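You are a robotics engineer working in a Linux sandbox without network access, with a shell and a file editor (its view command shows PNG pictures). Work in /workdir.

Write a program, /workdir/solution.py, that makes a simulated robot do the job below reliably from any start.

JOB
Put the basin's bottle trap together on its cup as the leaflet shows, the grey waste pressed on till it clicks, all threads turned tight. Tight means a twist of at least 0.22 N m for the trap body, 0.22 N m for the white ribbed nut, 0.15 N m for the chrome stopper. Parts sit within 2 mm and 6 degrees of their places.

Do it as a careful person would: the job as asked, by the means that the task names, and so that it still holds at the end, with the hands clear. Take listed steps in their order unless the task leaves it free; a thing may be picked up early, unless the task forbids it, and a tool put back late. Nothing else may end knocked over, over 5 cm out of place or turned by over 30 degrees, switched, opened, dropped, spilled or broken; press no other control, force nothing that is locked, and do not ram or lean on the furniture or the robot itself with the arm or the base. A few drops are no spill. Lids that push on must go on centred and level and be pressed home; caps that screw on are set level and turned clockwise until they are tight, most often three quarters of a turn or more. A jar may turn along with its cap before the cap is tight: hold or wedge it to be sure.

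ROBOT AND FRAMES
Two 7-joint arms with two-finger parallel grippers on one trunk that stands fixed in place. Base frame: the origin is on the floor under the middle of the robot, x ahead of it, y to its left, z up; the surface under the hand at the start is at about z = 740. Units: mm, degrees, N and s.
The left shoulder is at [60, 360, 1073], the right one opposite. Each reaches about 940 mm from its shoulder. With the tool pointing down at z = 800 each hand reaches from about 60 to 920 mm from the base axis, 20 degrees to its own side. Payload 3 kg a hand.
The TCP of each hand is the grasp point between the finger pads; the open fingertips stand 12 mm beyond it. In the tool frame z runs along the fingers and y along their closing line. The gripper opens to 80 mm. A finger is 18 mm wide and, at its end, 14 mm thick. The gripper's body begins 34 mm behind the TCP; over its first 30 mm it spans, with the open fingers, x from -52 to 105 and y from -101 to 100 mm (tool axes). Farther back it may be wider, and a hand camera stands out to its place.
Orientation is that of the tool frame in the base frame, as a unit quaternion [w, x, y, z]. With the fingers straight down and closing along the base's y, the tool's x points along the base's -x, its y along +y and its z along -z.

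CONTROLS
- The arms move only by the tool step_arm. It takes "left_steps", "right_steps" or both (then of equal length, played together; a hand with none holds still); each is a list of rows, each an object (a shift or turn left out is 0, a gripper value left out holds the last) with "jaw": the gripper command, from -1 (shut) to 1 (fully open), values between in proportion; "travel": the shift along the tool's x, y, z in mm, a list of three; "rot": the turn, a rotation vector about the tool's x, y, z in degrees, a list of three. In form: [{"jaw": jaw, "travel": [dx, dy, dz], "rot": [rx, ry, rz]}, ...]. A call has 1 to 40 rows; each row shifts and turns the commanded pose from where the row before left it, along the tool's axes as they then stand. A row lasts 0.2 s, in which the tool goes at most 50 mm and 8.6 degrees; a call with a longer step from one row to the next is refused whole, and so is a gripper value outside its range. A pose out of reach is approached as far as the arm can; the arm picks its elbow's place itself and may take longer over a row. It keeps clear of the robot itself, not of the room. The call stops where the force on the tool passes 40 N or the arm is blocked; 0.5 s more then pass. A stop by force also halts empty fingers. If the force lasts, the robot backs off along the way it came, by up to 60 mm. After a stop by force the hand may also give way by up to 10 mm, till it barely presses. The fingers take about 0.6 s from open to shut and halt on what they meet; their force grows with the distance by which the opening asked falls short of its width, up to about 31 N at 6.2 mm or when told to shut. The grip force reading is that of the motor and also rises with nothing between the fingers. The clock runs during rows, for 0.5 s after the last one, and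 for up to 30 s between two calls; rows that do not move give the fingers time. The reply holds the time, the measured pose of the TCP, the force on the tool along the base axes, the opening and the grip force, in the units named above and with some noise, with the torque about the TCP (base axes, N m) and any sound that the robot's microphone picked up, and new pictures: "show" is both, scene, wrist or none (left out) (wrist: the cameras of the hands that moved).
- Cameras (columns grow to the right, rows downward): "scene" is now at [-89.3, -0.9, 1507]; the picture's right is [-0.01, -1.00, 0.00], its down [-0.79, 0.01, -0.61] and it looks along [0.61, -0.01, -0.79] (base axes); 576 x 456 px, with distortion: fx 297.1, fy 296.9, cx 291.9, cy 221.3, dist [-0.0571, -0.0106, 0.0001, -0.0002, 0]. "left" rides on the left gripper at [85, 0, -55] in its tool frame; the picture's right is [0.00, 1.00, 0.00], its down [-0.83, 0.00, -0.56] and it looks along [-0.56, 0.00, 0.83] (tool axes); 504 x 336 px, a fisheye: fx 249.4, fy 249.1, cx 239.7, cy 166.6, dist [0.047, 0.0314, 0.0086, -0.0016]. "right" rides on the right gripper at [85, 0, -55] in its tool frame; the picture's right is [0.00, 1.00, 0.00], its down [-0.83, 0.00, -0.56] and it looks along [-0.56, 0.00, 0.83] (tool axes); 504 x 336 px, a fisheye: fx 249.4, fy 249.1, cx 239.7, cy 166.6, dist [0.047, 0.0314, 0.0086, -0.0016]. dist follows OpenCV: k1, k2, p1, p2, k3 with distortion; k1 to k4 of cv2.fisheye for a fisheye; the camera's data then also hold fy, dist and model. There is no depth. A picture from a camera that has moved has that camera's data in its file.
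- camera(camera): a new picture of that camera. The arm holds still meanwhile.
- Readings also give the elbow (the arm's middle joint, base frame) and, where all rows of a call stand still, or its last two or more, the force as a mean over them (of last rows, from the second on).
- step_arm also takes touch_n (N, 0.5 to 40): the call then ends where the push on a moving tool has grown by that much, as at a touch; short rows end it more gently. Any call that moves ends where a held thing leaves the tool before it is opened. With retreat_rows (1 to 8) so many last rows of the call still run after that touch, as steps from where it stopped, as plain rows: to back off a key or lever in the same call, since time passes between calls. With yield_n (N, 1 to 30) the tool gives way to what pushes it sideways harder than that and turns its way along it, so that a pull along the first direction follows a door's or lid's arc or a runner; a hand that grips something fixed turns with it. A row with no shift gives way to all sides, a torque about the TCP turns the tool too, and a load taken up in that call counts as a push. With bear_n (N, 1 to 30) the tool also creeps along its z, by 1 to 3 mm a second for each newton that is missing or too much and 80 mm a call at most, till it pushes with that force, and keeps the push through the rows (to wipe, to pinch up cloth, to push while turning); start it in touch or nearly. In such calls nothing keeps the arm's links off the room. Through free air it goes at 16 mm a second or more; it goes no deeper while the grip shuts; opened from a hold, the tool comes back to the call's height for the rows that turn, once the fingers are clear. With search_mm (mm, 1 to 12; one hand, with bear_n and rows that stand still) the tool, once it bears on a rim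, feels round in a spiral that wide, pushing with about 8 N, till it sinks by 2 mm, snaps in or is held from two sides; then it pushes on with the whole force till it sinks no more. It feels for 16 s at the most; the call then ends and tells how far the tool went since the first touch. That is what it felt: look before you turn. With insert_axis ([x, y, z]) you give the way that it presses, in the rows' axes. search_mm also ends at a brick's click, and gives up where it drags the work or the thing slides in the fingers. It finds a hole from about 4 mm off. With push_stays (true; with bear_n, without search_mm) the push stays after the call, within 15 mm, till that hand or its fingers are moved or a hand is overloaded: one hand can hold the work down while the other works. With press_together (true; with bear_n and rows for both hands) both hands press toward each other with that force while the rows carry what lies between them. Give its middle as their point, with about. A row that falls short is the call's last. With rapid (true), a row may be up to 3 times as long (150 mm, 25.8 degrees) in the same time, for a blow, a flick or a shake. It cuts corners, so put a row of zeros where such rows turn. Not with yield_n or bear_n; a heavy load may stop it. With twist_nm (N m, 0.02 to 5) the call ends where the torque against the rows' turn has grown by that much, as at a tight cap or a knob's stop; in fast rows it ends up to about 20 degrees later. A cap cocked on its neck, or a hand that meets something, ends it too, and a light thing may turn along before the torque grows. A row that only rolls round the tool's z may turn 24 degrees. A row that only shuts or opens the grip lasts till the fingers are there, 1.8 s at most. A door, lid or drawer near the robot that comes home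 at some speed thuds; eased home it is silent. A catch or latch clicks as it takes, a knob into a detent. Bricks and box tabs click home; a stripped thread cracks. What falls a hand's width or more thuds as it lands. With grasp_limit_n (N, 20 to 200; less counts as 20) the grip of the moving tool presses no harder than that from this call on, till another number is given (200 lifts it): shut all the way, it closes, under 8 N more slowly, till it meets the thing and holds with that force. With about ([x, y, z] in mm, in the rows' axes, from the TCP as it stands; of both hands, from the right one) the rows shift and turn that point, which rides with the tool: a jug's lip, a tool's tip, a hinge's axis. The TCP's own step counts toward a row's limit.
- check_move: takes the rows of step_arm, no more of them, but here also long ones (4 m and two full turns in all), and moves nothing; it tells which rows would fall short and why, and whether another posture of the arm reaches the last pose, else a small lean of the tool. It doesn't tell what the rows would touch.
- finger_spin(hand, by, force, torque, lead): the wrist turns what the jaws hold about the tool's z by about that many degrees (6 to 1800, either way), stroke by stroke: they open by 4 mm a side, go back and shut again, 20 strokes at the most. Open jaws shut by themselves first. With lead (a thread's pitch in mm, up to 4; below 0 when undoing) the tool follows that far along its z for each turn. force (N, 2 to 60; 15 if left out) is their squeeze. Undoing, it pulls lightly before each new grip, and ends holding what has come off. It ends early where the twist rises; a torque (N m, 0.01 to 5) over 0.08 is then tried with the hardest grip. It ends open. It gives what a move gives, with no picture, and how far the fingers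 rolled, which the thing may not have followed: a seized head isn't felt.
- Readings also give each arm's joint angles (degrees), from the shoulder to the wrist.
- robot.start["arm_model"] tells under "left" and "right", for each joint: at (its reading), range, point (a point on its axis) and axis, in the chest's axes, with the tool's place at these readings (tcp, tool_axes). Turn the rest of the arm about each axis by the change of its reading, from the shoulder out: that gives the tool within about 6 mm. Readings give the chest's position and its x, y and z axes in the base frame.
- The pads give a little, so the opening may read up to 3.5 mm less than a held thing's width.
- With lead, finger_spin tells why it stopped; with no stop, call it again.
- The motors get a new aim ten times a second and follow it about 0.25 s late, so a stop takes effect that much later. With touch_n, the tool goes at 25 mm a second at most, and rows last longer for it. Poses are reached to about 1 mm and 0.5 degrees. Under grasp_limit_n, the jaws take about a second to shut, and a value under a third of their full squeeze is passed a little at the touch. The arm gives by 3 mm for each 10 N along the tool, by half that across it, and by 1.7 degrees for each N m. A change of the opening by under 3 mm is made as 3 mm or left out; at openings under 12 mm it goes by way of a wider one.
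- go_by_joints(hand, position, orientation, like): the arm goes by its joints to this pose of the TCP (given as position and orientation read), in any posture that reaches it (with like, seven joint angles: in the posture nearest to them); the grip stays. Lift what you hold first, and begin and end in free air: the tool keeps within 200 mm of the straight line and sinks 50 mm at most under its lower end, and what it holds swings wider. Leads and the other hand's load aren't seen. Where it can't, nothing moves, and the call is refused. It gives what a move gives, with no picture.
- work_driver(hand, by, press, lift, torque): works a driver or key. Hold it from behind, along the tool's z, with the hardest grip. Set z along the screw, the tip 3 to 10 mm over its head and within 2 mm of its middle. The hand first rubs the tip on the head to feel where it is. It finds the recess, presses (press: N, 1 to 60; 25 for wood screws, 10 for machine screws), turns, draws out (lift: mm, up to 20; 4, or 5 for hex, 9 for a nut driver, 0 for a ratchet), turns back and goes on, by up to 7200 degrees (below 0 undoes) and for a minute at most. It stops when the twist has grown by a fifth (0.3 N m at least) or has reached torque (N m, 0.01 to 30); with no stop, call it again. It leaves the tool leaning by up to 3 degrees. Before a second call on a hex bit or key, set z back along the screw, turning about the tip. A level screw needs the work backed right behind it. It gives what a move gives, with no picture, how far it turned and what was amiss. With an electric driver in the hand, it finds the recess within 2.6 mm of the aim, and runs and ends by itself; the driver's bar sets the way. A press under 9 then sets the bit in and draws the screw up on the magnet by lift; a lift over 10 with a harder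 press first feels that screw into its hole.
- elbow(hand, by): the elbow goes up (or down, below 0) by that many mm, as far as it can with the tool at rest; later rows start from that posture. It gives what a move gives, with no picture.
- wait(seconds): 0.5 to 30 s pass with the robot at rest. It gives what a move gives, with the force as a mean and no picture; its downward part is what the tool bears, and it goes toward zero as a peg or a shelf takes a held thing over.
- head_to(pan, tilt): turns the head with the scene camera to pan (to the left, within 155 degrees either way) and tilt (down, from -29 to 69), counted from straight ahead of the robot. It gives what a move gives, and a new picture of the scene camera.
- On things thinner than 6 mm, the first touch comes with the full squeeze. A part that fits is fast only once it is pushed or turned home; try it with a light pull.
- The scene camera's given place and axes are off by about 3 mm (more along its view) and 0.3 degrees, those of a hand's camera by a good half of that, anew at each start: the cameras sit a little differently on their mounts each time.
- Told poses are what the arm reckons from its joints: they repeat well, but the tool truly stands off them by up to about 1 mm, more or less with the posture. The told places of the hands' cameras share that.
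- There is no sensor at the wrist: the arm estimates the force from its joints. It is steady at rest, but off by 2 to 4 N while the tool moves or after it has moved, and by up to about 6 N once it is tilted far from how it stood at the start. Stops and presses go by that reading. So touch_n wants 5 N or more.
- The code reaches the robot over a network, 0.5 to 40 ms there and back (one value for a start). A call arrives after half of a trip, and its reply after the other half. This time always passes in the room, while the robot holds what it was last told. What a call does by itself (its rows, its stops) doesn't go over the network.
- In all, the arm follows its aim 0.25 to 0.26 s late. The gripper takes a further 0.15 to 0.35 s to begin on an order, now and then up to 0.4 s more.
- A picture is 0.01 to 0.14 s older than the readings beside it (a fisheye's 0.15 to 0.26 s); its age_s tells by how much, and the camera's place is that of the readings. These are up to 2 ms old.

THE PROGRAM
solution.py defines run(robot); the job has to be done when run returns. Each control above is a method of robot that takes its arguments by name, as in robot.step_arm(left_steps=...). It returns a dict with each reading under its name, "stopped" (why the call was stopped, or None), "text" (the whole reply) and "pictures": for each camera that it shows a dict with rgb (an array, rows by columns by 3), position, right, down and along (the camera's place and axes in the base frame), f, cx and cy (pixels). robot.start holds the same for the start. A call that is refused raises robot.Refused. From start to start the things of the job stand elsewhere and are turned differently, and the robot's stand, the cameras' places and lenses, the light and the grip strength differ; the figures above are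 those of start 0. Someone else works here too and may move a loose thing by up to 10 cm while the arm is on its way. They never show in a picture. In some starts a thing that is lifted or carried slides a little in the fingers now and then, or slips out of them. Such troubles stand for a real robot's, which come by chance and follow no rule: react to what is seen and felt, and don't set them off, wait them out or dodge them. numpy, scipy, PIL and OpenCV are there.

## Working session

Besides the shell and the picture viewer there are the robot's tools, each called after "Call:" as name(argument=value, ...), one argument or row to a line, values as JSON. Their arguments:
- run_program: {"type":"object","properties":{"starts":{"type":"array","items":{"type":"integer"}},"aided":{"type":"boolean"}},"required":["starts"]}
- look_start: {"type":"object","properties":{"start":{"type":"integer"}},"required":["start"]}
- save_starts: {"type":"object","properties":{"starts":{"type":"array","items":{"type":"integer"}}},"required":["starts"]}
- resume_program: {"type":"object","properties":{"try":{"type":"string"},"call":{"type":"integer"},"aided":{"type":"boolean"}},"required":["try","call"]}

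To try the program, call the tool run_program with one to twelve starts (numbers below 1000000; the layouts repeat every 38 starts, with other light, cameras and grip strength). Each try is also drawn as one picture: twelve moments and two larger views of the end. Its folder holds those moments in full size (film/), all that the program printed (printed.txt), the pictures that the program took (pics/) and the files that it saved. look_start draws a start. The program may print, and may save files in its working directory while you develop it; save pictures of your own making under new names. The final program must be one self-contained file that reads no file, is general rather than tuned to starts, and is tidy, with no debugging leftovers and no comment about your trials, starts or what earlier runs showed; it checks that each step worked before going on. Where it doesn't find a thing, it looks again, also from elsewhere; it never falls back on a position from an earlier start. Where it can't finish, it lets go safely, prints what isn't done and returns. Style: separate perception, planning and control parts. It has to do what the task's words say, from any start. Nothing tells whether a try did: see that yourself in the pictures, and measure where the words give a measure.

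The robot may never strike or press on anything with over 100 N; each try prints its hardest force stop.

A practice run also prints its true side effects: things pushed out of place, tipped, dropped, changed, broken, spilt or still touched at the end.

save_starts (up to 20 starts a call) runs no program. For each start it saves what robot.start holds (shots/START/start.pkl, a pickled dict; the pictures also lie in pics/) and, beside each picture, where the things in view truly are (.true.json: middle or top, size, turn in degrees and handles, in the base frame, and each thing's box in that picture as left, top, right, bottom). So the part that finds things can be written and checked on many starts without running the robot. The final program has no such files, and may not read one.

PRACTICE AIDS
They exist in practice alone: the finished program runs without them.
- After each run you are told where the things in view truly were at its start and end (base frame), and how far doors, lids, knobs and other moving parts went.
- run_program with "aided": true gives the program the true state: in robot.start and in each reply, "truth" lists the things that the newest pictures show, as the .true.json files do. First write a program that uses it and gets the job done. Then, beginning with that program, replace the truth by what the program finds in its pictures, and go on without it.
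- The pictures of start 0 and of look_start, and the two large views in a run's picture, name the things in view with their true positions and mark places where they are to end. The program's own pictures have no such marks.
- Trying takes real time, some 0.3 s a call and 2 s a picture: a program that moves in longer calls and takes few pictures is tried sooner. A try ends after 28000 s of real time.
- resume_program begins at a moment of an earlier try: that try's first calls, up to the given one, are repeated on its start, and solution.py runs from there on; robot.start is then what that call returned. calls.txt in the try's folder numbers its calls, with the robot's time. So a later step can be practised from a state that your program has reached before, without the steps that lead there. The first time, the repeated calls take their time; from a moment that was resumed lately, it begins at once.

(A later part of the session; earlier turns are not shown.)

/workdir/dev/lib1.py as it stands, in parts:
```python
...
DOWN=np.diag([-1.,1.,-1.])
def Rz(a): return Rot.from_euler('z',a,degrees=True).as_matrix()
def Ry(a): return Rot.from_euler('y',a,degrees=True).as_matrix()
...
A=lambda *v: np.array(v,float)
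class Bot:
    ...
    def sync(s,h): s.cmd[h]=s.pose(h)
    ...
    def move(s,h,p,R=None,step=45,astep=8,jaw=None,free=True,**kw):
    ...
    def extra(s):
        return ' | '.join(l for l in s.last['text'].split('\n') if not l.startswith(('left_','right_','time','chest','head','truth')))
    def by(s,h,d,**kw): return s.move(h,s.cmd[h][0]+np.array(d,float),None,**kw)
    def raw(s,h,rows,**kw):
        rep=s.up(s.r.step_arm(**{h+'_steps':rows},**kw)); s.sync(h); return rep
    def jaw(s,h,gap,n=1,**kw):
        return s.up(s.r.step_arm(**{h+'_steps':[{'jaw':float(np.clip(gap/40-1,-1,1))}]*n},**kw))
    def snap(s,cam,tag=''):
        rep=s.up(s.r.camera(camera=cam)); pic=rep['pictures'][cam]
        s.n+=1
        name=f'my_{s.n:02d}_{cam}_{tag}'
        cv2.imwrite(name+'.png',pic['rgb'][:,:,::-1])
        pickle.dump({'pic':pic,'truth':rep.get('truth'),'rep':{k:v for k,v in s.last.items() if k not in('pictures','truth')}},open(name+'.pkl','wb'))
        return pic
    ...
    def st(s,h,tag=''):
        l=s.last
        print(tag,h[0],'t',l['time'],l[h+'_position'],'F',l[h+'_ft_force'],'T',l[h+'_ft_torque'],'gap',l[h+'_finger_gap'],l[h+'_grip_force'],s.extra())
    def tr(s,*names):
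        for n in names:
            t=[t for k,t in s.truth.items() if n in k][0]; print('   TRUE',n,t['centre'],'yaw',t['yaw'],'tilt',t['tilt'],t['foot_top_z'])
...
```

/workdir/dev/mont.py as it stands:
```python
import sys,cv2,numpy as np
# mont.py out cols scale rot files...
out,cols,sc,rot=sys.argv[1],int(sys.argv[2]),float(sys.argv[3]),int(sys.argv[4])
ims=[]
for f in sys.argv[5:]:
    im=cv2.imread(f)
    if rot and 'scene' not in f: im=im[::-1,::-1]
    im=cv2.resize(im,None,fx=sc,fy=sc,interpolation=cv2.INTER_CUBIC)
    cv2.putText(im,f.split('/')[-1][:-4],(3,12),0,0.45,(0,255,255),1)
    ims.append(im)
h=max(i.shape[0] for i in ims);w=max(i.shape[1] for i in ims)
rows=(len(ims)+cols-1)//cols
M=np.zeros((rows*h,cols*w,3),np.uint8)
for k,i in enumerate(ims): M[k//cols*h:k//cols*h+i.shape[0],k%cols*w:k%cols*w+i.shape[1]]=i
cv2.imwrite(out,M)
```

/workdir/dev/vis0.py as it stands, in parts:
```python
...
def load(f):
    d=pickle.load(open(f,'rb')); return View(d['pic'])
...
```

View /workdir/v.png

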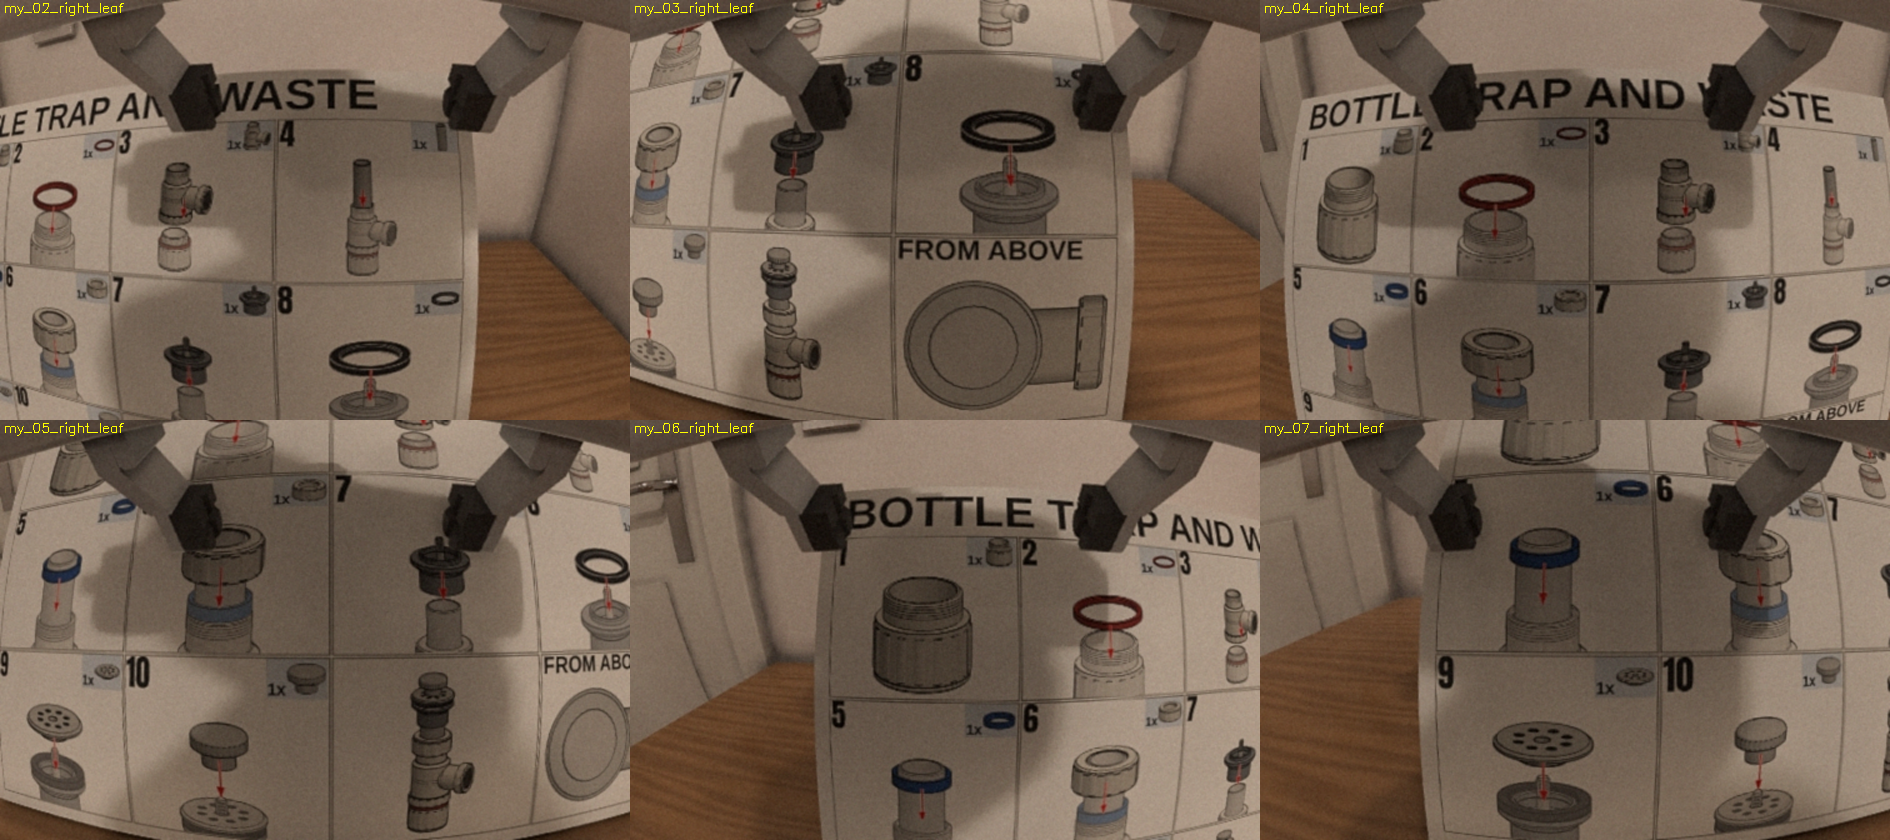

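```bash
cd /workdir && cat runs/022_start0/printed.txt | cut -c1-260; cat dev/e16.py; ls runs/022_start0/*.png runs/024_start0/*.png; python dev/mont.py v.png 4 0.95 1 runs/022_start0/my_*.png
```

```text
OFF 1.7 0.3 left joints allow a turn about the tool's z of: [150.0, -210.0]
goj [ 13.   20.2  -0.  122.2   0.   37.6   7. ] 0.0 -> [13.2, 20.2, -0.2, 122.2, 0.6, 37.5, 6.4] err [ 0.6 -0.1  0. ] t 377.4 None
48 46.9 2.3
   TRUE gasket [619.0, -232.0, 778.0] yaw -84.0 tilt 0 [775.0, 781.0]
44 42.7 1.8
   TRUE gasket [619.0, -232.0, 778.0] yaw -84.0 tilt 0 [775.0, 781.0]
41 41.8 3.9
   TRUE gasket [619.0, -232.0, 778.0] yaw -84.0 tilt 1 [775.0, 782.0]
38 37.6 3.5
   TRUE gasket [619.0, -232.0, 781.0] yaw -84.0 tilt 0 [778.0, 784.0]
   TRUE gasket [619.0, -230.0, 985.0] yaw -84.0 tilt 0 [982.0, 988.0]
OFF 1.9 0.6 right joints allow a turn about the tool's z of: [90.0, -250.0]
near [542.3, -1.9, 951.6] F [-0.2, 1.5, -1.3] gap 53.7 20.3 []
   TRUE gasket [543.0, -2.0, 948.0] yaw -84.0 tilt 1 [945.0, 951.0]
   TRUE waste [542.0, -2.0, 930.0] yaw -109.0 tilt 0 [905.0, 955.0]
d [542.9, -1.8, 948.7] F [0.0, 0.5, -1.1] gap 54.3 19.7 []
   TRUE gasket [544.0, -2.0, 945.0] yaw -84.0 tilt 1 [942.0, 948.0]
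d [542.7, -1.7, 946.8] F [-0.2, 1.3, 0.5] gap 54.3 19.8 []
   TRUE gasket [544.0, -2.0, 943.0] yaw -84.0 tilt 0 [940.0, 946.0]
d [543.2, -1.6, 946.4] F [0.0, 1.1, 6.3] gap 54.3 20.1 []
   TRUE gasket [544.0, -2.0, 943.0] yaw -84.0 tilt 0 [940.0, 946.0]
open [543.1, -1.8, 946.5] F [0.1, 0.8, -1.1] gap 66.2 0.0 []
   TRUE gasket [544.0, -3.0, 939.0] yaw -84.0 tilt 5 [933.0, 945.0]
def run(robot):
    b=Bot(robot); h='left'; o='right'
    def f(tag,*names):
        l=b.last; ex=b.extra().split('|',1)[1:] ; b.snap(o,tag); T=b.truth
        print(tag,l[h+'_position'],'F',l[h+'_ft_force'],'Tz',l[h+'_ft_torque'][2],'gap',l[h+'_finger_gap'],ex); b.tr(*names)
    b.raw(h,[{}]*4,bear_n=1); b.jaw(h,62); b.raw(h,[{'rot':[0,0,-20]}]*7); b.by(h,[0,0,4]); b.jaw(h,0)
    b.raw(h,[{}]*8,bear_n=30)
    for k in range(3): b.raw(h,[{'rot':[0,0,3]}]*4,bear_n=30); print(b.last[h+'_ft_torque'],b.last[h+'_position'])
    f('tight','nut','body','cup')
    b.raw(h,[{}]*8,bear_n=1); b.jaw(h,70); b.sync(h); b.by(h,[0,0,110]); f('off','pipe')
    cup=A(*b.c('pipe')[:2],750); p=A(638,-52,0)
    b.move(h,p+[0,0,1000],DOWN);b.move(h,p+[0,0,1000],Rz(-60)@DOWN)
    b.move(h,p+[0,0,779],step=25); b.jaw(h,0); b.snap(h,'at')
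    b.move(h,p+[0,0,990],step=30); b.move(h,cup+[0,0,240],step=30); b.move(h,cup+[0,0,207],step=6); f('near','waste'); b.snap(h,'near')
    b.by(h,[0,0,-30],step=2,touch_n=6); f('touch','waste')
    for F in (12,20,30):
        b.raw(h,[{}]*10,bear_n=F); f('bear%d'%F,'waste'); print([k for k in b.last if not k.startswith(('left','right'))])
    b.raw(h,[{}]*8,bear_n=1); b.jaw(h,72); b.sync(h); b.by(h,[0,0,60]); f('off','waste','pipe'); b.snap(h,'off')
runs/022_start0/film.png
runs/022_start0/my_01_left_side.png
runs/022_start0/my_02_right_g48.png
runs/022_start0/my_03_right_g44.png
runs/022_start0/my_04_right_g41.png
runs/022_start0/my_05_right_g38.png
runs/022_start0/my_06_right_lift.png
runs/022_start0/my_07_left_near.png
runs/022_start0/my_08_right_near.png
runs/022_start0/my_09_left_d.png
runs/022_start0/my_10_left_d.png
runs/022_start0/my_11_left_d.png
runs/022_start0/my_12_left_open.png
runs/022_start0/my_13_right_open.png
runs/024_start0/film.png
runs/024_start0/my_01_left_touch.png
runs/024_start0/my_02_left_tamp.png
runs/024_start0/my_03_left_tamp.png
runs/024_start0/my_04_left_open.png
runs/024_start0/my_05_right_at.png
runs/024_start0/my_06_left_near.png
runs/024_start0/my_07_right_near.png
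runs/024_start0/my_08_left_touch.png
runs/024_start0/my_09_left_bear.png
runs/024_start0/my_10_left_off.png
runs/024_start0/my_11_right_off.png
runs/024_start0/my_12_right_at.png
runs/024_start0/my_13_left_near.png
runs/024_start0/my_14_right_near.png
runs/024_start0/my_15_left_touch.png
runs/024_start0/my_16_left_bear.png
```

View /workdir/v.png

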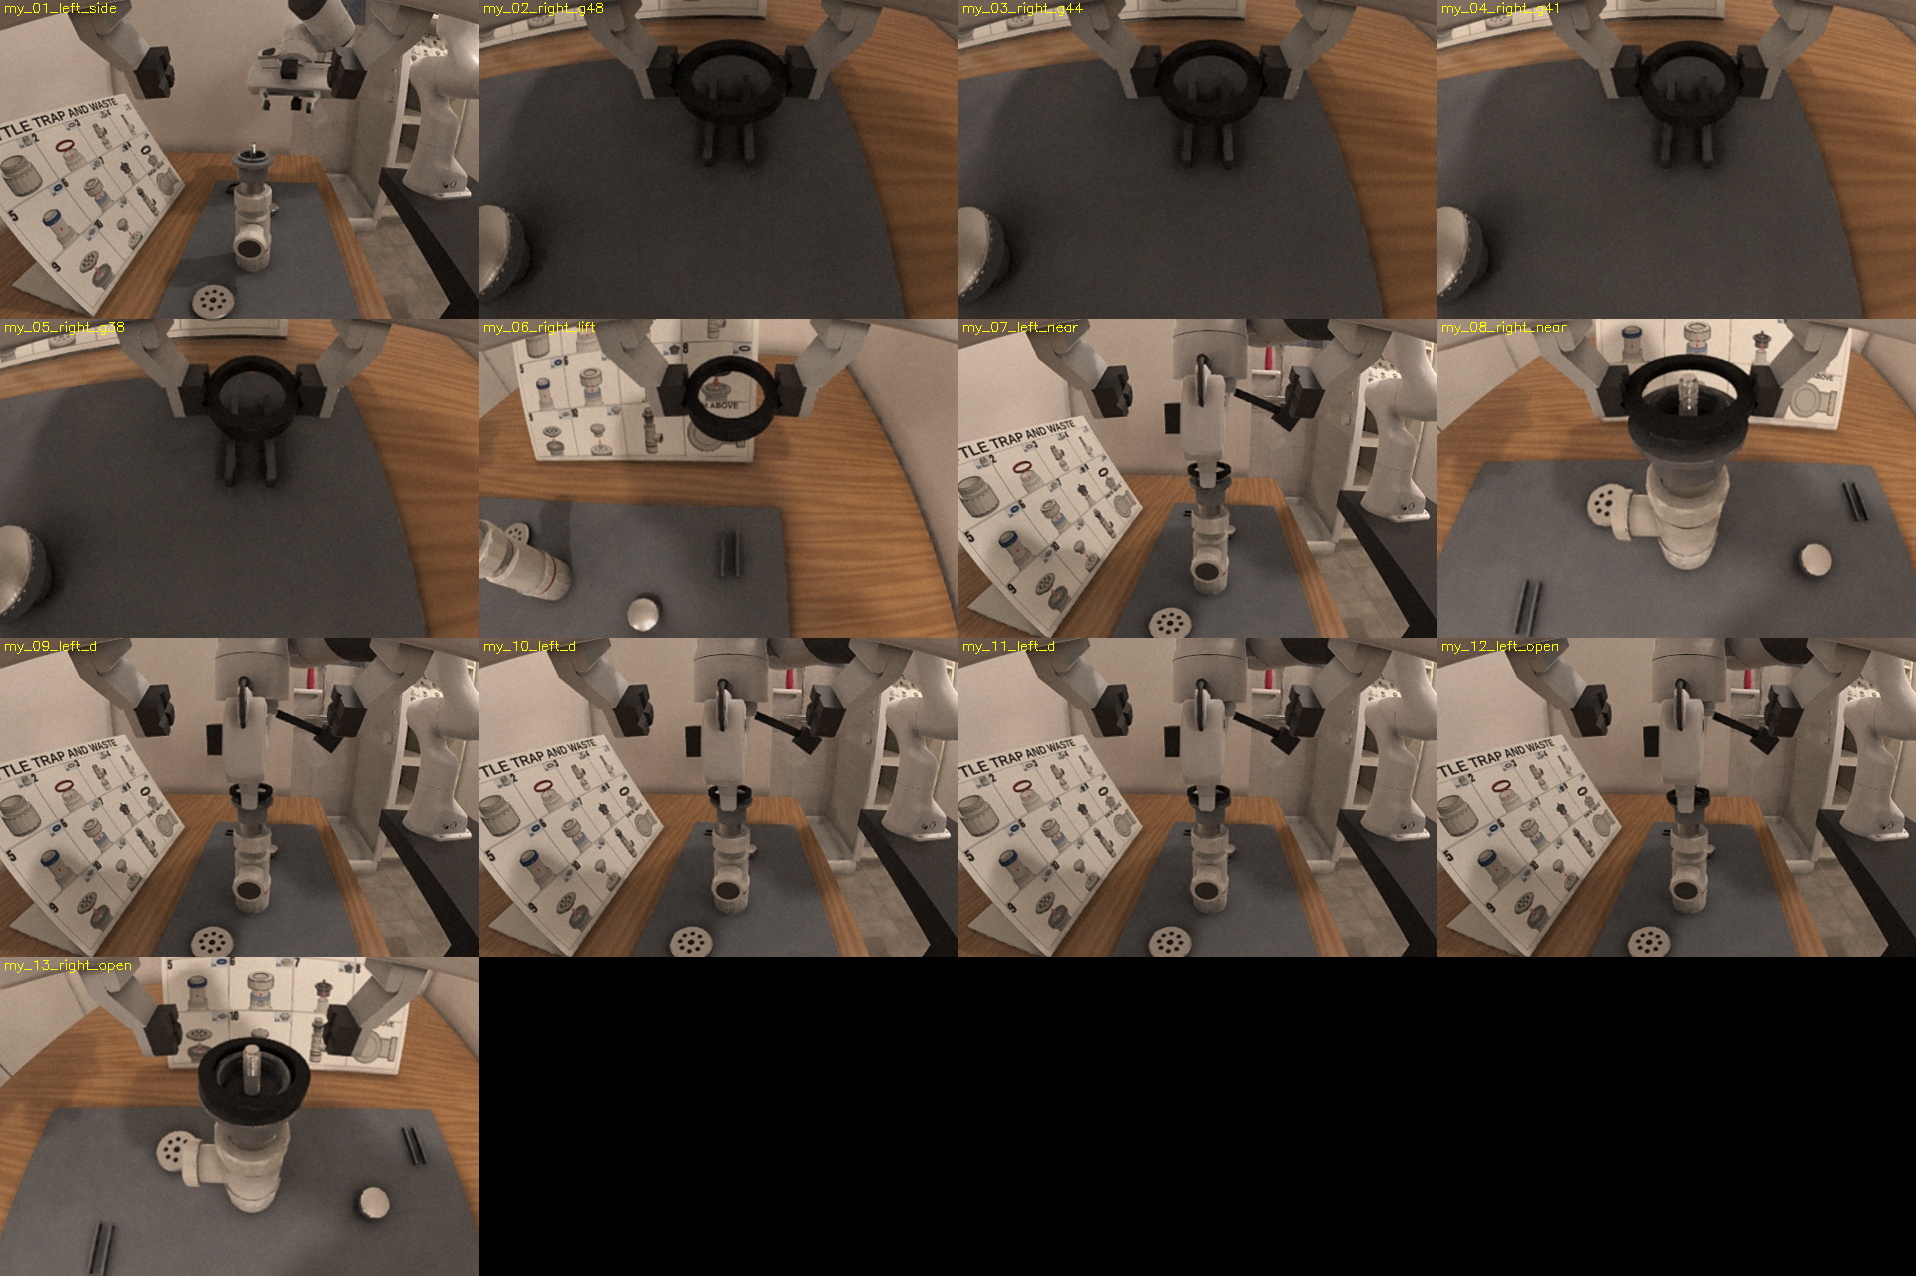

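```bash
cd /workdir && cat > dev/layouts.py <<'E'
import json,pickle
import numpy as np
SHORT={'trap cup':'cup','red seal':'seal','trap body':'body','chrome pipe':'pipe','blue washer':'washer','white ribbed nut':'nut','grey waste':'waste','black gasket':'gasket','chrome strainer':'strainer','chrome stopper':'stopper','trap parts board':'board','trap leaflet':'leaflet'}
def layout(s):
    T={}
    for c in ['scene','left','right']:
        for t in json.load(open(f'/workdir/shots/{s}/pics/000_{c}.true.json'))['things']:
            T.setdefault(SHORT.get(t['name'],t['name']),t)
    return T
if __name__=='__main__':
    names='seal body pipe washer nut waste gasket strainer stopper'.split()
    for s in range(38):
        T=layout(s); c=np.array(T['cup']['centre'][:2])
        C={n:np.array(T[n]['centre'][:2]) for n in names if n in T}
        near=min((np.linalg.norm(C[a]-C[b]),a,b) for a in C for b in C if a<b)
        print('%2d'%s,c.astype(int),' '.join('%s %3d/%d'%(n[:4],np.linalg.norm(C[n]-c),T[n]['tilt']) if n in C else n+' ---' for n in names),'| %d %s %s'%near,[k for k in T if k not in names+['cup','board','leaflet']])
E
python dev/layouts.py; cat runs/022_start0/solution.py | sed -n '/^def run/,$p'; python -c "
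import json;print(json.dumps(json.load(open('shots/0/pics/000_scene.true.json')),indent=0)[:1500].replace('\n',' '))"
```

```text
 0 [539  -2] seal 192/0 body 387/88 pipe 191/0 wash 312/0 nut 259/0 wast 110/0 gask 242/0 stra 107/0 stop 142/0 | 87 nut seal []
 1 [614 134] seal 126/0 body 265/93 pipe 200/0 wash 190/20 nut 321/13 wast 242/15 gask 306/0 stra 130/0 stop  88/0 | 106 strainer washer []
 2 [675 121] seal 153/0 body 224/100 pipe 172/0 wash 240/0 nut 309/0 wast 217/0 gask 286/0 stra 117/0 stop 176/0 | 91 gasket waste []
 3 [477  63] seal 208/0 body 366/93 pipe 248/0 wash 327/17 nut  93/0 wast 204/0 gask 257/0 stra 242/0 stop 339/0 | 84 gasket washer []
 4 [612  92] seal 158/0 body 231/93 pipe 207/0 wash 131/0 nut 350/16 wast 285/0 gask 279/0 stra 160/31 stop 116/0 | 113 pipe stopper []
 5 [ 642 -154] seal 144/0 body 159/93 pipe 126/0 wash 301/20 nut 254/0 wast 200/0 gask 294/0 stra 257/29 stop 213/0 | 107 gasket waste []
 6 [641  31] seal 141/0 body 226/93 pipe 211/0 wash 382/17 nut 306/0 wast 237/0 gask 304/0 stra 330/0 stop 215/0 | 82 stopper waste []
 7 [659 -43] seal 121/0 body 279/90 pipe 197/0 wash  71/0 nut 177/20 wast 349/0 gask 313/0 stra 290/3 stop 180/0 | 73 pipe stopper []
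 8 [456 202] seal 107/0 body 287/93 pipe 189/0 wash 188/0 nut 134/18 wast 328/0 gask 336/0 stra 159/0 stop 223/0 | 79 nut seal []
 9 [571  76] seal 146/0 body 263/93 pipe 183/0 wash 262/21 nut 148/0 wast 338/0 gask 298/0 stra 333/23 stop 188/0 | 99 seal stopper []
10 [531  26] seal 171/0 body 372/104 pipe 293/0 wash 158/0 nut 191/0 wast 166/0 gask 275/0 stra 241/28 stop 120/0 | 65 gasket pipe []
11 [500  81] seal 161/0 body 302/93 pipe 104/0 wash 203/0 nut 114/15 wast 289/19 gask 274/0 stra 300/0 stop 124/0 | 79 gasket washer []
12 [550 117] seal 201/0 body 382/90 pipe 285/0 wash 129/0 nut 160/0 wast 223/0 gask 232/0 stra 138/0 stop 137/0 | 107 gasket strainer []
13 [702   7] seal 120/0 body 179/93 pipe 115/0 wash 221/0 nut 232/0 wast 356/0 gask 330/0 stra 178/0 stop 174/0 | 99 seal stopper []
14 [ 508 -118] seal 199/0 body 336/93 pipe 140/0 wash 236/0 nut  98/0 wast 118/0 gask 261/0 stra 214/0 stop 356/0 | 97 strainer waste []
15 [ 473 -108] seal 222/0 body 334/82 pipe 108/0 wash 104/0 nut 275/15 wast 257/0 gask 226/0 stra 218/4 stop 208/0 | 65 seal stopper []
16 [667   2] seal 221/0 body 229/93 pipe 205/0 wash 122/0 nut 304/0 wast 126/20 gask 217/0 stra 435/0 stop 315/0 | 98 gasket stopper []
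17 [ 534 -106] seal 146/0 body 260/93 pipe 159/0 wash 239/20 nut 338/23 wast 233/0 gask 302/0 stra 151/0 stop 152/0 | 75 gasket waste []
18 [630 103] seal 118/0 body 265/93 pipe 286/0 wash 179/0 nut 152/0 wast 323/0 gask 339/0 stra  88/0 stop 197/0 | 86 gasket pipe []
19 [ 507 -123] seal 128/0 body 190/90 pipe 297/0 wash 361/30 nut 192/14 wast 171/0 gask 305/0 stra 206/0 stop  97/0 | 67 pipe washer []
20 [533 176] seal  94/0 body 230/93 pipe 172/0 wash 284/0 nut 206/20 wast 357/0 gask 346/0 stra 145/0 stop 227/59 | 63 gasket washer []
21 [ 528 -206] seal 194/0 body 390/93 pipe 231/0 wash 161/0 nut 387/17 wast 315/0 gask 253/0 stra 183/0 stop 153/0 | 96 gasket waste []
22 [478  25] seal 105/0 body 280/104 pipe  90/0 wash 353/20 nut 186/0 wast 334/139 gask 344/0 stra 302/3 stop 248/0 | 92 gasket washer []
23 [ 545 -149] seal 190/0 body 106/93 pipe 171/0 wash 185/30 nut 293/0 wast 244/140 gask 243/0 stra 166/0 stop 103/0 | 87 body stopper []
24 [ 610 -205] seal 160/0 body 362/86 pipe  98/0 wash 218/20 nut 241/20 wast 250/0 gask 281/0 stra 113/0 stop 135/0 | 88 pipe strainer []
25 [526 -16] seal 179/0 body 309/93 pipe  97/0 wash 157/26 nut 362/18 wast 144/0 gask 255/0 stra 157/0 stop 146/0 | 70 pipe waste []
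26 [460   0] seal 213/0 body 322/104 pipe 257/0 wash 255/25 nut 385/17 wast 339/139 gask 265/0 stra 297/0 stop 387/0 | 90 nut strainer []
27 [677 186] seal  93/0 body 219/90 pipe  63/0 wash 256/0 nut 152/18 wast 257/15 gask 355/0 stra 132/0 stop 364/0 | 89 nut pipe []
28 [691 126] seal 116/0 body 217/88 pipe 179/0 wash 312/0 nut 253/0 wast 174/0 gask 327/0 stra 275/32 stop 156/0 | 101 nut strainer []
29 [554 -83] seal 217/0 body 357/93 pipe  67/0 wash 149/18 nut 364/0 wast 166/0 gask 220/0 stra 159/0 stop 310/0 | 94 body stopper []
30 [600 -63] seal 225/0 body 328/93 pipe 216/0 wash 109/0 nut 372/0 wast 222/0 gask 228/0 stra 201/0 stop 152/0 | 75 gasket pipe []
31 [618  28] seal 132/0 body 298/80 pipe 206/0 wash 144/17 nut 150/0 wast 334/0 gask 302/0 stra 181/0 stop  98/0 | 87 seal stopper []
32 [495 -69] seal 212/0 body 289/93 pipe 338/90 wash 289/29 nut 409/15 wast 195/17 gask 240/0 stra 192/0 stop 117/0 | 73 gasket washer []
33 [572 -36] seal 114/0 body 221/93 pipe 237/0 wash 165/0 nut 242/0 wast 271/0 gask 323/0 stra 172/0 stop 237/56 | 95 gasket pipe []
34 [435  70] seal  97/0 body 303/93 pipe 275/0 wash 439/17 nut 277/13 wast  72/0 gask 365/0 stra 218/0 stop 215/0 | 60 pipe stopper []
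35 [604 -28] seal  72/0 body 198/93 pipe 370/90 wash 299/21 nut 272/14 wast 314/0 gask 363/0 stra 191/0 stop 232/0 | 70 pipe washer []
36 [562 155] seal 157/0 body 347/93 pipe 156/0 wash 217/0 nut 308/0 wast 142/18 gask 306/0 stra 198/0 stop 319/0 | 72 gasket stopper []
37 [ 544 -227] seal 167/0 body 293/93 pipe 225/0 wash 179/0 nut 174/14 wast 249/19 gask 286/0 stra 330/30 stop 143/0 | 75 gasket pipe []
def run(robot):
    b=Bot(robot); h='right'; o='left'
    def f(tag,*names):
        l=b.last; ex=b.extra().split('|',1)[1:] ; b.snap(o,tag); T=b.truth
        print(tag,l[h+'_position'],'F',l[h+'_ft_force'],'gap',l[h+'_finger_gap'],l[h+'_grip_force'],ex); b.tr(*names)
    cup=A(542,-2,750); p=A(619,-231,0)
    b.move(o,[540,250,1100]); b.move(o,[540,250,1100],Rz(-80)@DOWN); b.look(o,cup+[0,0,185],310,yaw=-80,pitch=20,tag='side')
    b.by(h,[0,-150,100]); R=Rz(6)@DOWN
    goj(b,h,p+[0,0,880],R); b.jaw(h,66)
    for g in (48,44,41,38):
        b.move(h,p+[0,0,765],R,step=25); b.jaw(h,g,2); b.by(h,[0,0,20],step=5); b.snap(h,'g%d'%g); print(g,b.last[h+'_finger_gap'],b.last[h+'_grip_force']); b.tr('gasket')
        if b.c("gasket")[2]>780: break
        b.jaw(h,66)
    b.move(h,p+[0,0,990],step=15); b.snap(h,'lift'); b.tr('gasket')
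    b.move(h,cup+[0,0,240],step=20); b.move(h,cup+[0,0,202],step=6); f('near','gasket','waste'); b.snap(h,'near')
    for k in range(3):
        b.by(h,[0,0,-3],step=1,free=False); f('d','gasket')
    b.jaw(h,66); f('open','gasket'); b.by(h,[0,0,30]); b.snap(h,'open')
{ "time_s": 0.0, "things": [ { "name": "trap cup", "centre": [ 539.0, -2.0, 776.0 ], "size": [ 54.0, 54.0, 52.0 ], "yaw": -110.0, "tilt": 0, "foot_top_z": [ 750.0, 802.0 ], "box": [ 281, 196, 298, 217 ] }, { "name": "red seal", "centre": [ 440.0, 163.0, 760.0 ], "size": [ 54.0, 54.0, 5.0 ], "yaw": -84.0, "tilt": 0, "foot_top_z": [ 758.0, 763.0 ], "box": [ 227, 227, 246, 242 ] }, { "name": "chrome pipe", "centre": [ 354.0, 48.0, 786.0 ], "size": [ 31.0, 31.0, 92.0 ], "yaw": 3.0, "tilt": 0, "foot_top_z": [ 740.0, 832.0 ], "box": [ 266, 240, 279, 267 ] }, { "name": "blue washer", "centre": [ 464.0, -305.0, 754.0 ], "size": [ 40.0, 40.0, 9.0 ], "yaw": 38.0, "tilt": 0, "foot_top_z": [ 750.0, 759.0 ], "box": [ 379, 222, 392, 234 ] }, { "name": "black gasket", "centre": [ 619.0, -231.0, 761.0 ], "size": [ 55.0, 55.0, 6.0 ], "yaw": -84.0, "tilt": 0, "foot_top_z": [ 758.0, 764.0 ], "box": [ 348, 185, 364, 198 ] }, { "name": "chrome strainer", "centre": [ 579.0, 98.0, 756.0 ], "size": [ 54.0, 54.0, 12.0 ], "yaw": 99.0, "tilt": 0, "foot_top_z": [ 750.0, 762.0 ], "box": [ 252, 194, 269, 207 ] }, { "name": "trap body", "centre": [ 421.0, 367.0, 767.0 ], "size": [ 85.0, 55.0, 84.0 ], "yaw": 9.0, "tilt": 88, "foot_top_z": [ 732.0, 803.0 ], "box": [ 151, 225, 185, 253 ] }, { "name": "white ribbed nut", "centre": [ 466.0, 247.0, 761.0 ], "size": [ 50.0, 50.0, 22.0 ], "yaw": -176.0, "tilt": 0, "foot_top_z": [ 750.0, 772.0 ], "box": [ 202, 219, 220, 236 ] }, { "name": "grey waste", "centre": [ 
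```

```bash
cd /workdir && cat > dev/e19.py <<'E'
def run(robot):
    b=Bot(robot); h='right'; o='left'
    def f(tag,*names):
        l=b.last; ex=b.extra().split('|',1)[1:] ; b.snap(o,tag); T=b.truth
        print(tag,l[h+'_position'],'F',l[h+'_ft_force'],'Tz',l[h+'_ft_torque'][2],'gap',l[h+'_finger_gap'],l[h+'_grip_force'],ex); b.tr(*names)
    cup=A(542,-2,750); p=A(619,-231,0); R=Rz(6)@DOWN
    b.jaw(h,66)
    b.move(h,p+[0,0,769.5],R,step=25); b.jaw(h,32,2); b.by(h,[0,0,20],step=5); b.snap(h,'g'); b.st(h); b.tr('gasket')
    b.move(h,p+[0,0,990],step=15); b.snap(h,'lift'); b.tr('gasket')
    b.move(h,cup+[1,0,240],step=20); b.move(h,cup+[1,0,204],step=6); f('near','gasket','waste'); b.snap(h,'near')
    b.by(h,[0,0,-12],step=1,touch_n=5); f('touch','gasket')
    b.raw(h,[{}]*10,bear_n=8,search_mm=4); f('search','gasket','waste'); b.snap(h,'search')
    b.raw(h,[{}]*8,bear_n=1); b.jaw(h,66); b.sync(h); f('open','gasket'); b.by(h,[0,0,60]); b.snap(h,'open'); b.tr('gasket','waste')
    cup[:2]=b.c('waste')[:2]
    p=A(579,98,0); b.by(o,[0,150,50])
    b.move(h,p+[0,60,1020],Rz(-45)@DOWN,jaw=68)
    Rg=Rz(-90)@Ry(15)@DOWN
    print(Rg)
    b.move(h,p+[0,60,1020],Rg)
    b.move(h,p+[0,0,761]-Rg[:,2]*120,step=25); b.move(h,p+[0,0,761],step=15); b.jaw(h,0,grasp_limit_n=200); b.snap(h,'at'); b.st(h); b.tr('strainer')
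    b.by(h,-Rg[:,2]*120,step=25); b.move(h,p+[0,50,1020],step=30); b.move(h,cup+[0,0,260],Rz(60)@Rg,step=30); b.move(h,cup+[0,0,220],step=6); b.by(o,[0,-120,-50]); f('near','strainer','waste'); b.snap(h,'near')
    b.by(h,[0,0,-30],step=2,touch_n=6); f('touch','strainer')
    b.raw(h,[{}]*10,bear_n=10,search_mm=4); f('bear','strainer')
    b.raw(h,[{}]*8,bear_n=1); b.jaw(h,72); b.sync(h); b.by(h,[0,0,60]); f('off','strainer','gasket','waste'); b.snap(h,'off')
E
cat dev/lib1.py dev/kin0.py dev/e19.py > solution.py; python -c "
import sys; sys.path.insert(0,'dev')
from lib1 import *
print(Rz(-90)@Ry(15)@DOWN)"
```

```text
[[-2.14478618e-16  1.00000000e+00 -5.74693726e-17]
 [ 9.65925826e-01  2.22044605e-16  2.58819045e-01]
 [ 2.58819045e-01  0.00000000e+00 -9.65925826e-01]]
```

```bash
cd /workdir && sed -i 's/Ry(15)@DOWN/Ry(-15)@DOWN/' dev/e19.py && cat dev/lib1.py dev/kin0.py dev/e19.py > solution.py
```

```text
(no output)
```

Call:
resume_program(
  try="runs/022_start0",
  call=326,
  aided=true,
)

```text
start 0: the program ran to its end; ended at 460 s after 44 calls; force stops 1, the hardest at 40 N; side effects: none; picture: runs/025_start0/film.png
truly, at the start (base frame, mm): trap cup middle [539.0, -2.0, 776.0], turned -110.0 degrees; red seal middle [440.0, 163.0, 760.0], turned -84.0 degrees; chrome pipe middle [354.0, 48.0, 786.0], turned 3.0 degrees; blue washer middle [464.0, -305.0, 754.0], turned 38.0 degrees; black gasket middle [619.0, -231.0, 761.0], turned -84.0 degrees; chrome strainer middle [579.0, 98.0, 756.0], turned 99.0 degrees; trap body middle [421.0, 367.0, 767.0], turned 9.0 degrees; white ribbed nut middle [466.0, 247.0, 761.0], turned -176.0 degrees; grey waste middle [638.0, -52.0, 775.0], turned -110.0 degrees; chrome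 stopper middle [529.0, -144.0, 762.0], turned 76.0 degrees; trap leaflet middle [854.0, -34.0, 873.0], turned -85.0 degrees; trap parts board middle [524.0, 21.0, 749.0], turned -84.0 degrees
truly, at the end (base frame, mm): trap cup middle [543.0, -2.0, 776.0], turned -24.0 degrees; chrome pipe middle [543.0, -2.0, 877.0], turned -64.0 degrees; black gasket middle [545.0, 0.0, 939.0], turned -89.0 degrees; chrome strainer middle [543.0, -2.0, 941.0], turned 153.0 degrees; trap body middle [542.0, 13.0, 833.0], turned 96.0 degrees; white ribbed nut middle [543.0, -2.0, 877.0], turned 114.0 degrees; grey waste middle [543.0, -2.0, 930.0], turned -109.0 degrees; chrome stopper middle [530.0, -145.0, 762.0], turned 76.0 degrees; trap parts board middle [524.0, 21.0, 749.0], turned -84.0 degrees; trap leaflet middle [854.0, -34.0, 873.0], turned -85.0 degrees
sked; the commanded pose now lies on the row's line, as far along as the tool got"]
   TRUE gasket [547.0, -1.0, 942.0] yaw -84.0 tilt 0 [938.0, 945.0]
search [544.0, -2.2, 950.7] F [-0.7, 1.1, 5.3] Tz 0.01 gap 54.1 19.4 [' the right tool went since the first touch: [0.1, -0.4, -0.3]']
   TRUE gasket [547.0, -2.0, 941.0] yaw -84.0 tilt 1 [938.0, 945.0]
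   TRUE waste [542.0, -1.0, 930.0] yaw -109.0 tilt 0 [905.0, 955.0]
open [542.7, -3.0, 949.0] F [-0.3, 0.6, -1.4] Tz 0.03 gap 66.2 0.0 []
   TRUE gasket [548.0, -1.0, 940.0] yaw -82.0 tilt 7 [933.0, 946.0]
   TRUE gasket [548.0, -1.0, 940.0] yaw -82.0 tilt 7 [933.0, 946.0]
   TRUE waste [542.0, -2.0, 930.0] yaw -108.0 tilt 0 [905.0, 955.0]
[[-2.14478618e-16  1.00000000e+00  5.74693726e-17]
 [ 9.65925826e-01  2.22044605e-16 -2.58819045e-01]
 [-2.58819045e-01  0.00000000e+00 -9.65925826e-01]]
STOPPED stopped in row 8 (right hand): the force on the tool passed its limit at 40 N (the readings are from after the stop); the commanded pose is now the measured one
 r t 428.1 [579.5, 99.3, 764.2] F [2.0, 1.0, -0.5] T [-0.26, 0.17, -0.02] gap 55.0 30.6 taken
   TRUE strainer [579.0, 97.0, 756.0] yaw 98.0 tilt 0 [750.0, 762.0]
near [541.6, -2.1, 969.9] F [-0.3, 0.0, -1.2] Tz -0.04 gap 55.0 30.2 [' stops so far: 1, the hardest at 40 N']
   TRUE strainer [543.0, -3.0, 962.0] yaw 158.0 tilt 0 [956.0, 968.0]
   TRUE waste [542.0, -2.0, 930.0] yaw -108.0 tilt 0 [905.0, 955.0]
STOPPED stopped in row 9 (right hand): the force on the tool changed by as much as was asked; the commanded pose now lies on the row's line, as far along as the tool got
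touch [542.1, -2.0, 957.4] F [-0.3, 1.6, 0.0] Tz -0.11 gap 55.0 31.1 [" stops so far: 1, the hardest at 40 N | stopped in row 9 (right hand): the force on the tool changed by as much as was asked; the commanded pose now lies on the row's line, as far along as the tool got"]
   TRUE strainer [544.0, -3.0, 949.0] yaw 158.0 tilt 1 [943.0, 956.0]
bear [543.0, 2.7, 953.4] F [-1.2, 1.6, 7.2] Tz -0.04 gap 54.8 30.4 [' the right tool went since the first touch: [0.7, 4.8, -3.8] | stops so far: 1, the hardest at 40 N']
   TRUE strainer [545.0, 2.0, 945.0] yaw 156.0 tilt 1 [939.0, 952.0]
off [541.7, 2.7, 1013.3] F [1.0, 0.5, -1.0] Tz -0.09 gap 71.7 0.0 [' stops so far: 1, the hardest at 40 N']
   TRUE strainer [543.0, -2.0, 941.0] yaw 153.0 tilt 5 [931.0, 950.0]
   TRUE gasket [545.0, 0.0, 939.0] yaw -89.0 tilt 5 [933.0, 946.0]
   TRUE waste [543.0, -2.0, 930.0] yaw -109.0 tilt 0 [905.0, 955.0]
```

```bash
cd /workdir && head -14 runs/025_start0/printed.txt | cut -c1-200; python dev/mont.py v.png 4 0.95 1 runs/025_start0/my_*right*.png; cat runs/025_start0/calls.txt | tail -46 | tr '\n' ';'
```

```text
 r t 383.7 [618.4, -231.8, 790.3] F [0.9, -0.2, -1.5] T [0.05, 0.19, -0.11] gap 33.2 8.2 taken
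   TRUE gasket [620.0, -231.0, 781.0] yaw -84.0 tilt 1 [778.0, 785.0]
   TRUE gasket [620.0, -230.0, 981.0] yaw -84.0 tilt 1 [978.0, 984.0]
OFF 1.9 0.3 right joints allow a turn about the tool's z of: [90.0, -250.0]
near [543.2, -2.1, 954.4] F [0.4, 1.1, -0.4] Tz 0.03 gap 53.5 20.2 []
   TRUE gasket [546.0, -2.0, 945.0] yaw -84.0 tilt 0 [942.0, 948.0]
   TRUE waste [542.0, -2.0, 930.0] yaw -109.0 tilt 0 [905.0, 955.0]
STOPPED stopped in row 7 (right hand): the force on the tool changed by as much as was asked; the commanded pose now lies on the row's line, as far along as the tool got
touch [543.5, -1.8, 951.1] F [-0.1, 0.2, -0.4] Tz -0.04 gap 54.1 19.2 [" stopped in row 7 (right hand): the force on the tool changed by as much as was asked; the commanded pose now lies on the row's 
   TRUE gasket [547.0, -1.0, 942.0] yaw -84.0 tilt 0 [938.0, 945.0]
search [544.0, -2.2, 950.7] F [-0.7, 1.1, 5.3] Tz 0.01 gap 54.1 19.4 [' the right tool went since the first touch: [0.1, -0.4, -0.3]']
   TRUE gasket [547.0, -2.0, 941.0] yaw -84.0 tilt 1 [938.0, 945.0]
   TRUE waste [542.0, -1.0, 930.0] yaw -109.0 tilt 0 [905.0, 955.0]
open [542.7, -3.0, 949.0] F [-0.3, 0.6, -1.4] Tz 0.03 gap 66.2 0.0 []
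325 373.1 s step_arm;326 377.4 s go_by_joints;327 378.7 s step_arm;328 380.2 s step_arm;329 382.4 s step_arm;330 383.7 s step_arm;331 383.7 s camera;332 387.0 s step_arm;333 387.0 s camera;334 390.1 s step_arm;335 392.5 s step_arm;336 392.5 s camera;337 392.5 s camera;338 394.4 s step_arm;339 394.4 s camera;340 411.6 s step_arm;341 411.6 s camera;342 411.6 s camera;343 413.7 s step_arm;344 414.6 s step_arm;345 414.6 s camera;346 415.6 s step_arm;347 415.6 s camera;348 416.9 s step_arm;349 418.8 s step_arm;350 421.6 s step_arm;351 424.1 s step_arm;352 426.4 s step_arm;353 428.1 s step_arm;354 428.1 s camera;355 429.6 s step_arm;356 431.1 s step_arm;357 433.2 s step_arm;358 435.1 s step_arm;359 436.2 s step_arm;360 436.2 s camera;361 436.3 s camera;362 438.6 s step_arm;363 438.6 s camera;364 455.7 s step_arm;365 455.8 s camera;366 457.9 s step_arm;367 459.0 s step_arm;368 459.9 s step_arm;369 459.9 s camera;370 459.9 s camera;
```

View /workdir/v.png

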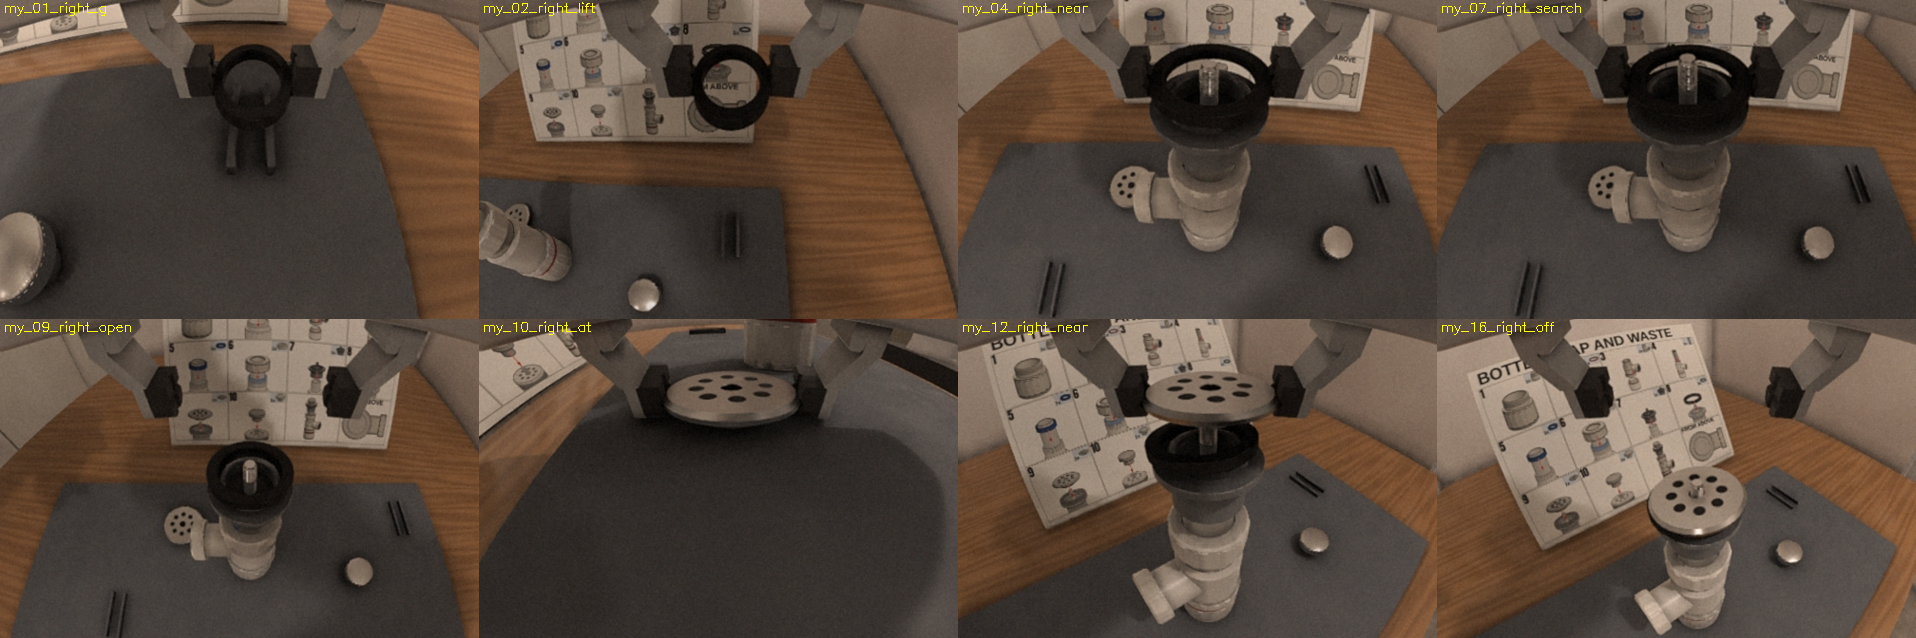

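```bash
cd /workdir && cat > dev/e20.py <<'E'
def run(robot):
    b=Bot(robot); h='right'; o='left'
    def f(tag,*names):
        l=b.last; ex=[e[:50] for e in b.extra().split('|')[1:]] ; b.snap(o,tag); T=b.truth
        print(tag,l[h+'_position'],'F',l[h+'_ft_force'],'Tz',l[h+'_ft_torque'][2],'gap',l[h+'_finger_gap'],l[h+'_grip_force'],ex); b.tr(*names)
    cup=A(542,-2,750)
    b.by(h,[-4,0,0],step=1); f('near','gasket','waste'); b.snap(h,'near')
    b.by(h,[0,0,-12],step=1,touch_n=5); f('touch','gasket','waste'); b.snap(h,'touch')
    b.jaw(h,66); b.sync(h); f('open','gasket'); b.by(h,[0,0,60]); b.snap(h,'open'); b.tr('gasket','waste')
    cup[:2]=b.c('waste')[:2]
    p=A(579,98,0); b.by(o,[0,150,50])
    b.move(h,p+[0,60,1020],Rz(-45)@DOWN,jaw=68)
    Rg=Rz(-90)@Ry(-15)@DOWN
    b.move(h,p+[0,60,1020],Rg)
    g=p+[0,2,765.5]
    b.move(h,g-Rg[:,2]*120,step=25); b.move(h,g,step=15); b.jaw(h,0,grasp_limit_n=200); b.snap(h,'at'); b.st(h); b.tr('strainer')
    b.by(h,-Rg[:,2]*120,step=25); b.move(h,p+[0,50,1020],step=30); b.move(h,cup+[0,0,260],Rz(60)@Rg,step=30); b.move(h,cup+[0,0,220],step=6); b.by(o,[0,-120,-50]); f('near','strainer','waste')
    b.by(h,[*(b.c('waste')-b.c('strainer'))[:2],0],step=1); b.snap(h,'near')
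    b.by(h,[0,0,-30],step=2,touch_n=6); f('touch','strainer'); b.snap(h,'touch')
    b.jaw(h,72); b.sync(h); b.by(h,[0,0,60]); f('off','strainer','gasket','waste'); b.snap(h,'off')
    cup[:2]=b.c('waste')[:2]; p=A(529.5,-144,0)
    b.move(h,p+[0,0,1010],Rz(75)@DOWN); b.jaw(h,52); b.move(h,p+[0,0,773],step=25); b.jaw(h,0); b.snap(h,'at'); b.st(h)
    b.move(h,p+[0,0,1010],step=30); b.move(h,cup+[0,0,260],Rz(75)@DOWN,step=30); b.move(h,cup+[0,0,233],step=6); f('near','stopper','waste'); b.snap(h,'near')
    b.by(h,[0,0,-30],step=2,touch_n=6); f('touch','stopper')
    for k in range(5):
        b.raw(h,[{'rot':[0,0,20]}]*7,bear_n=8); f('turn','stopper','waste','cup')
        b.raw(h,[{'rot':[0,0,20]}]*6,bear_n=8); f('turn','stopper','waste','cup')
        b.raw(h,[{}]*6,bear_n=1); b.jaw(h,48); b.raw(h,[{'rot':[0,0,-20]}]*13); b.jaw(h,0)
E
cat dev/lib1.py dev/kin0.py dev/e20.py > solution.py
```

```text
(no output)
```

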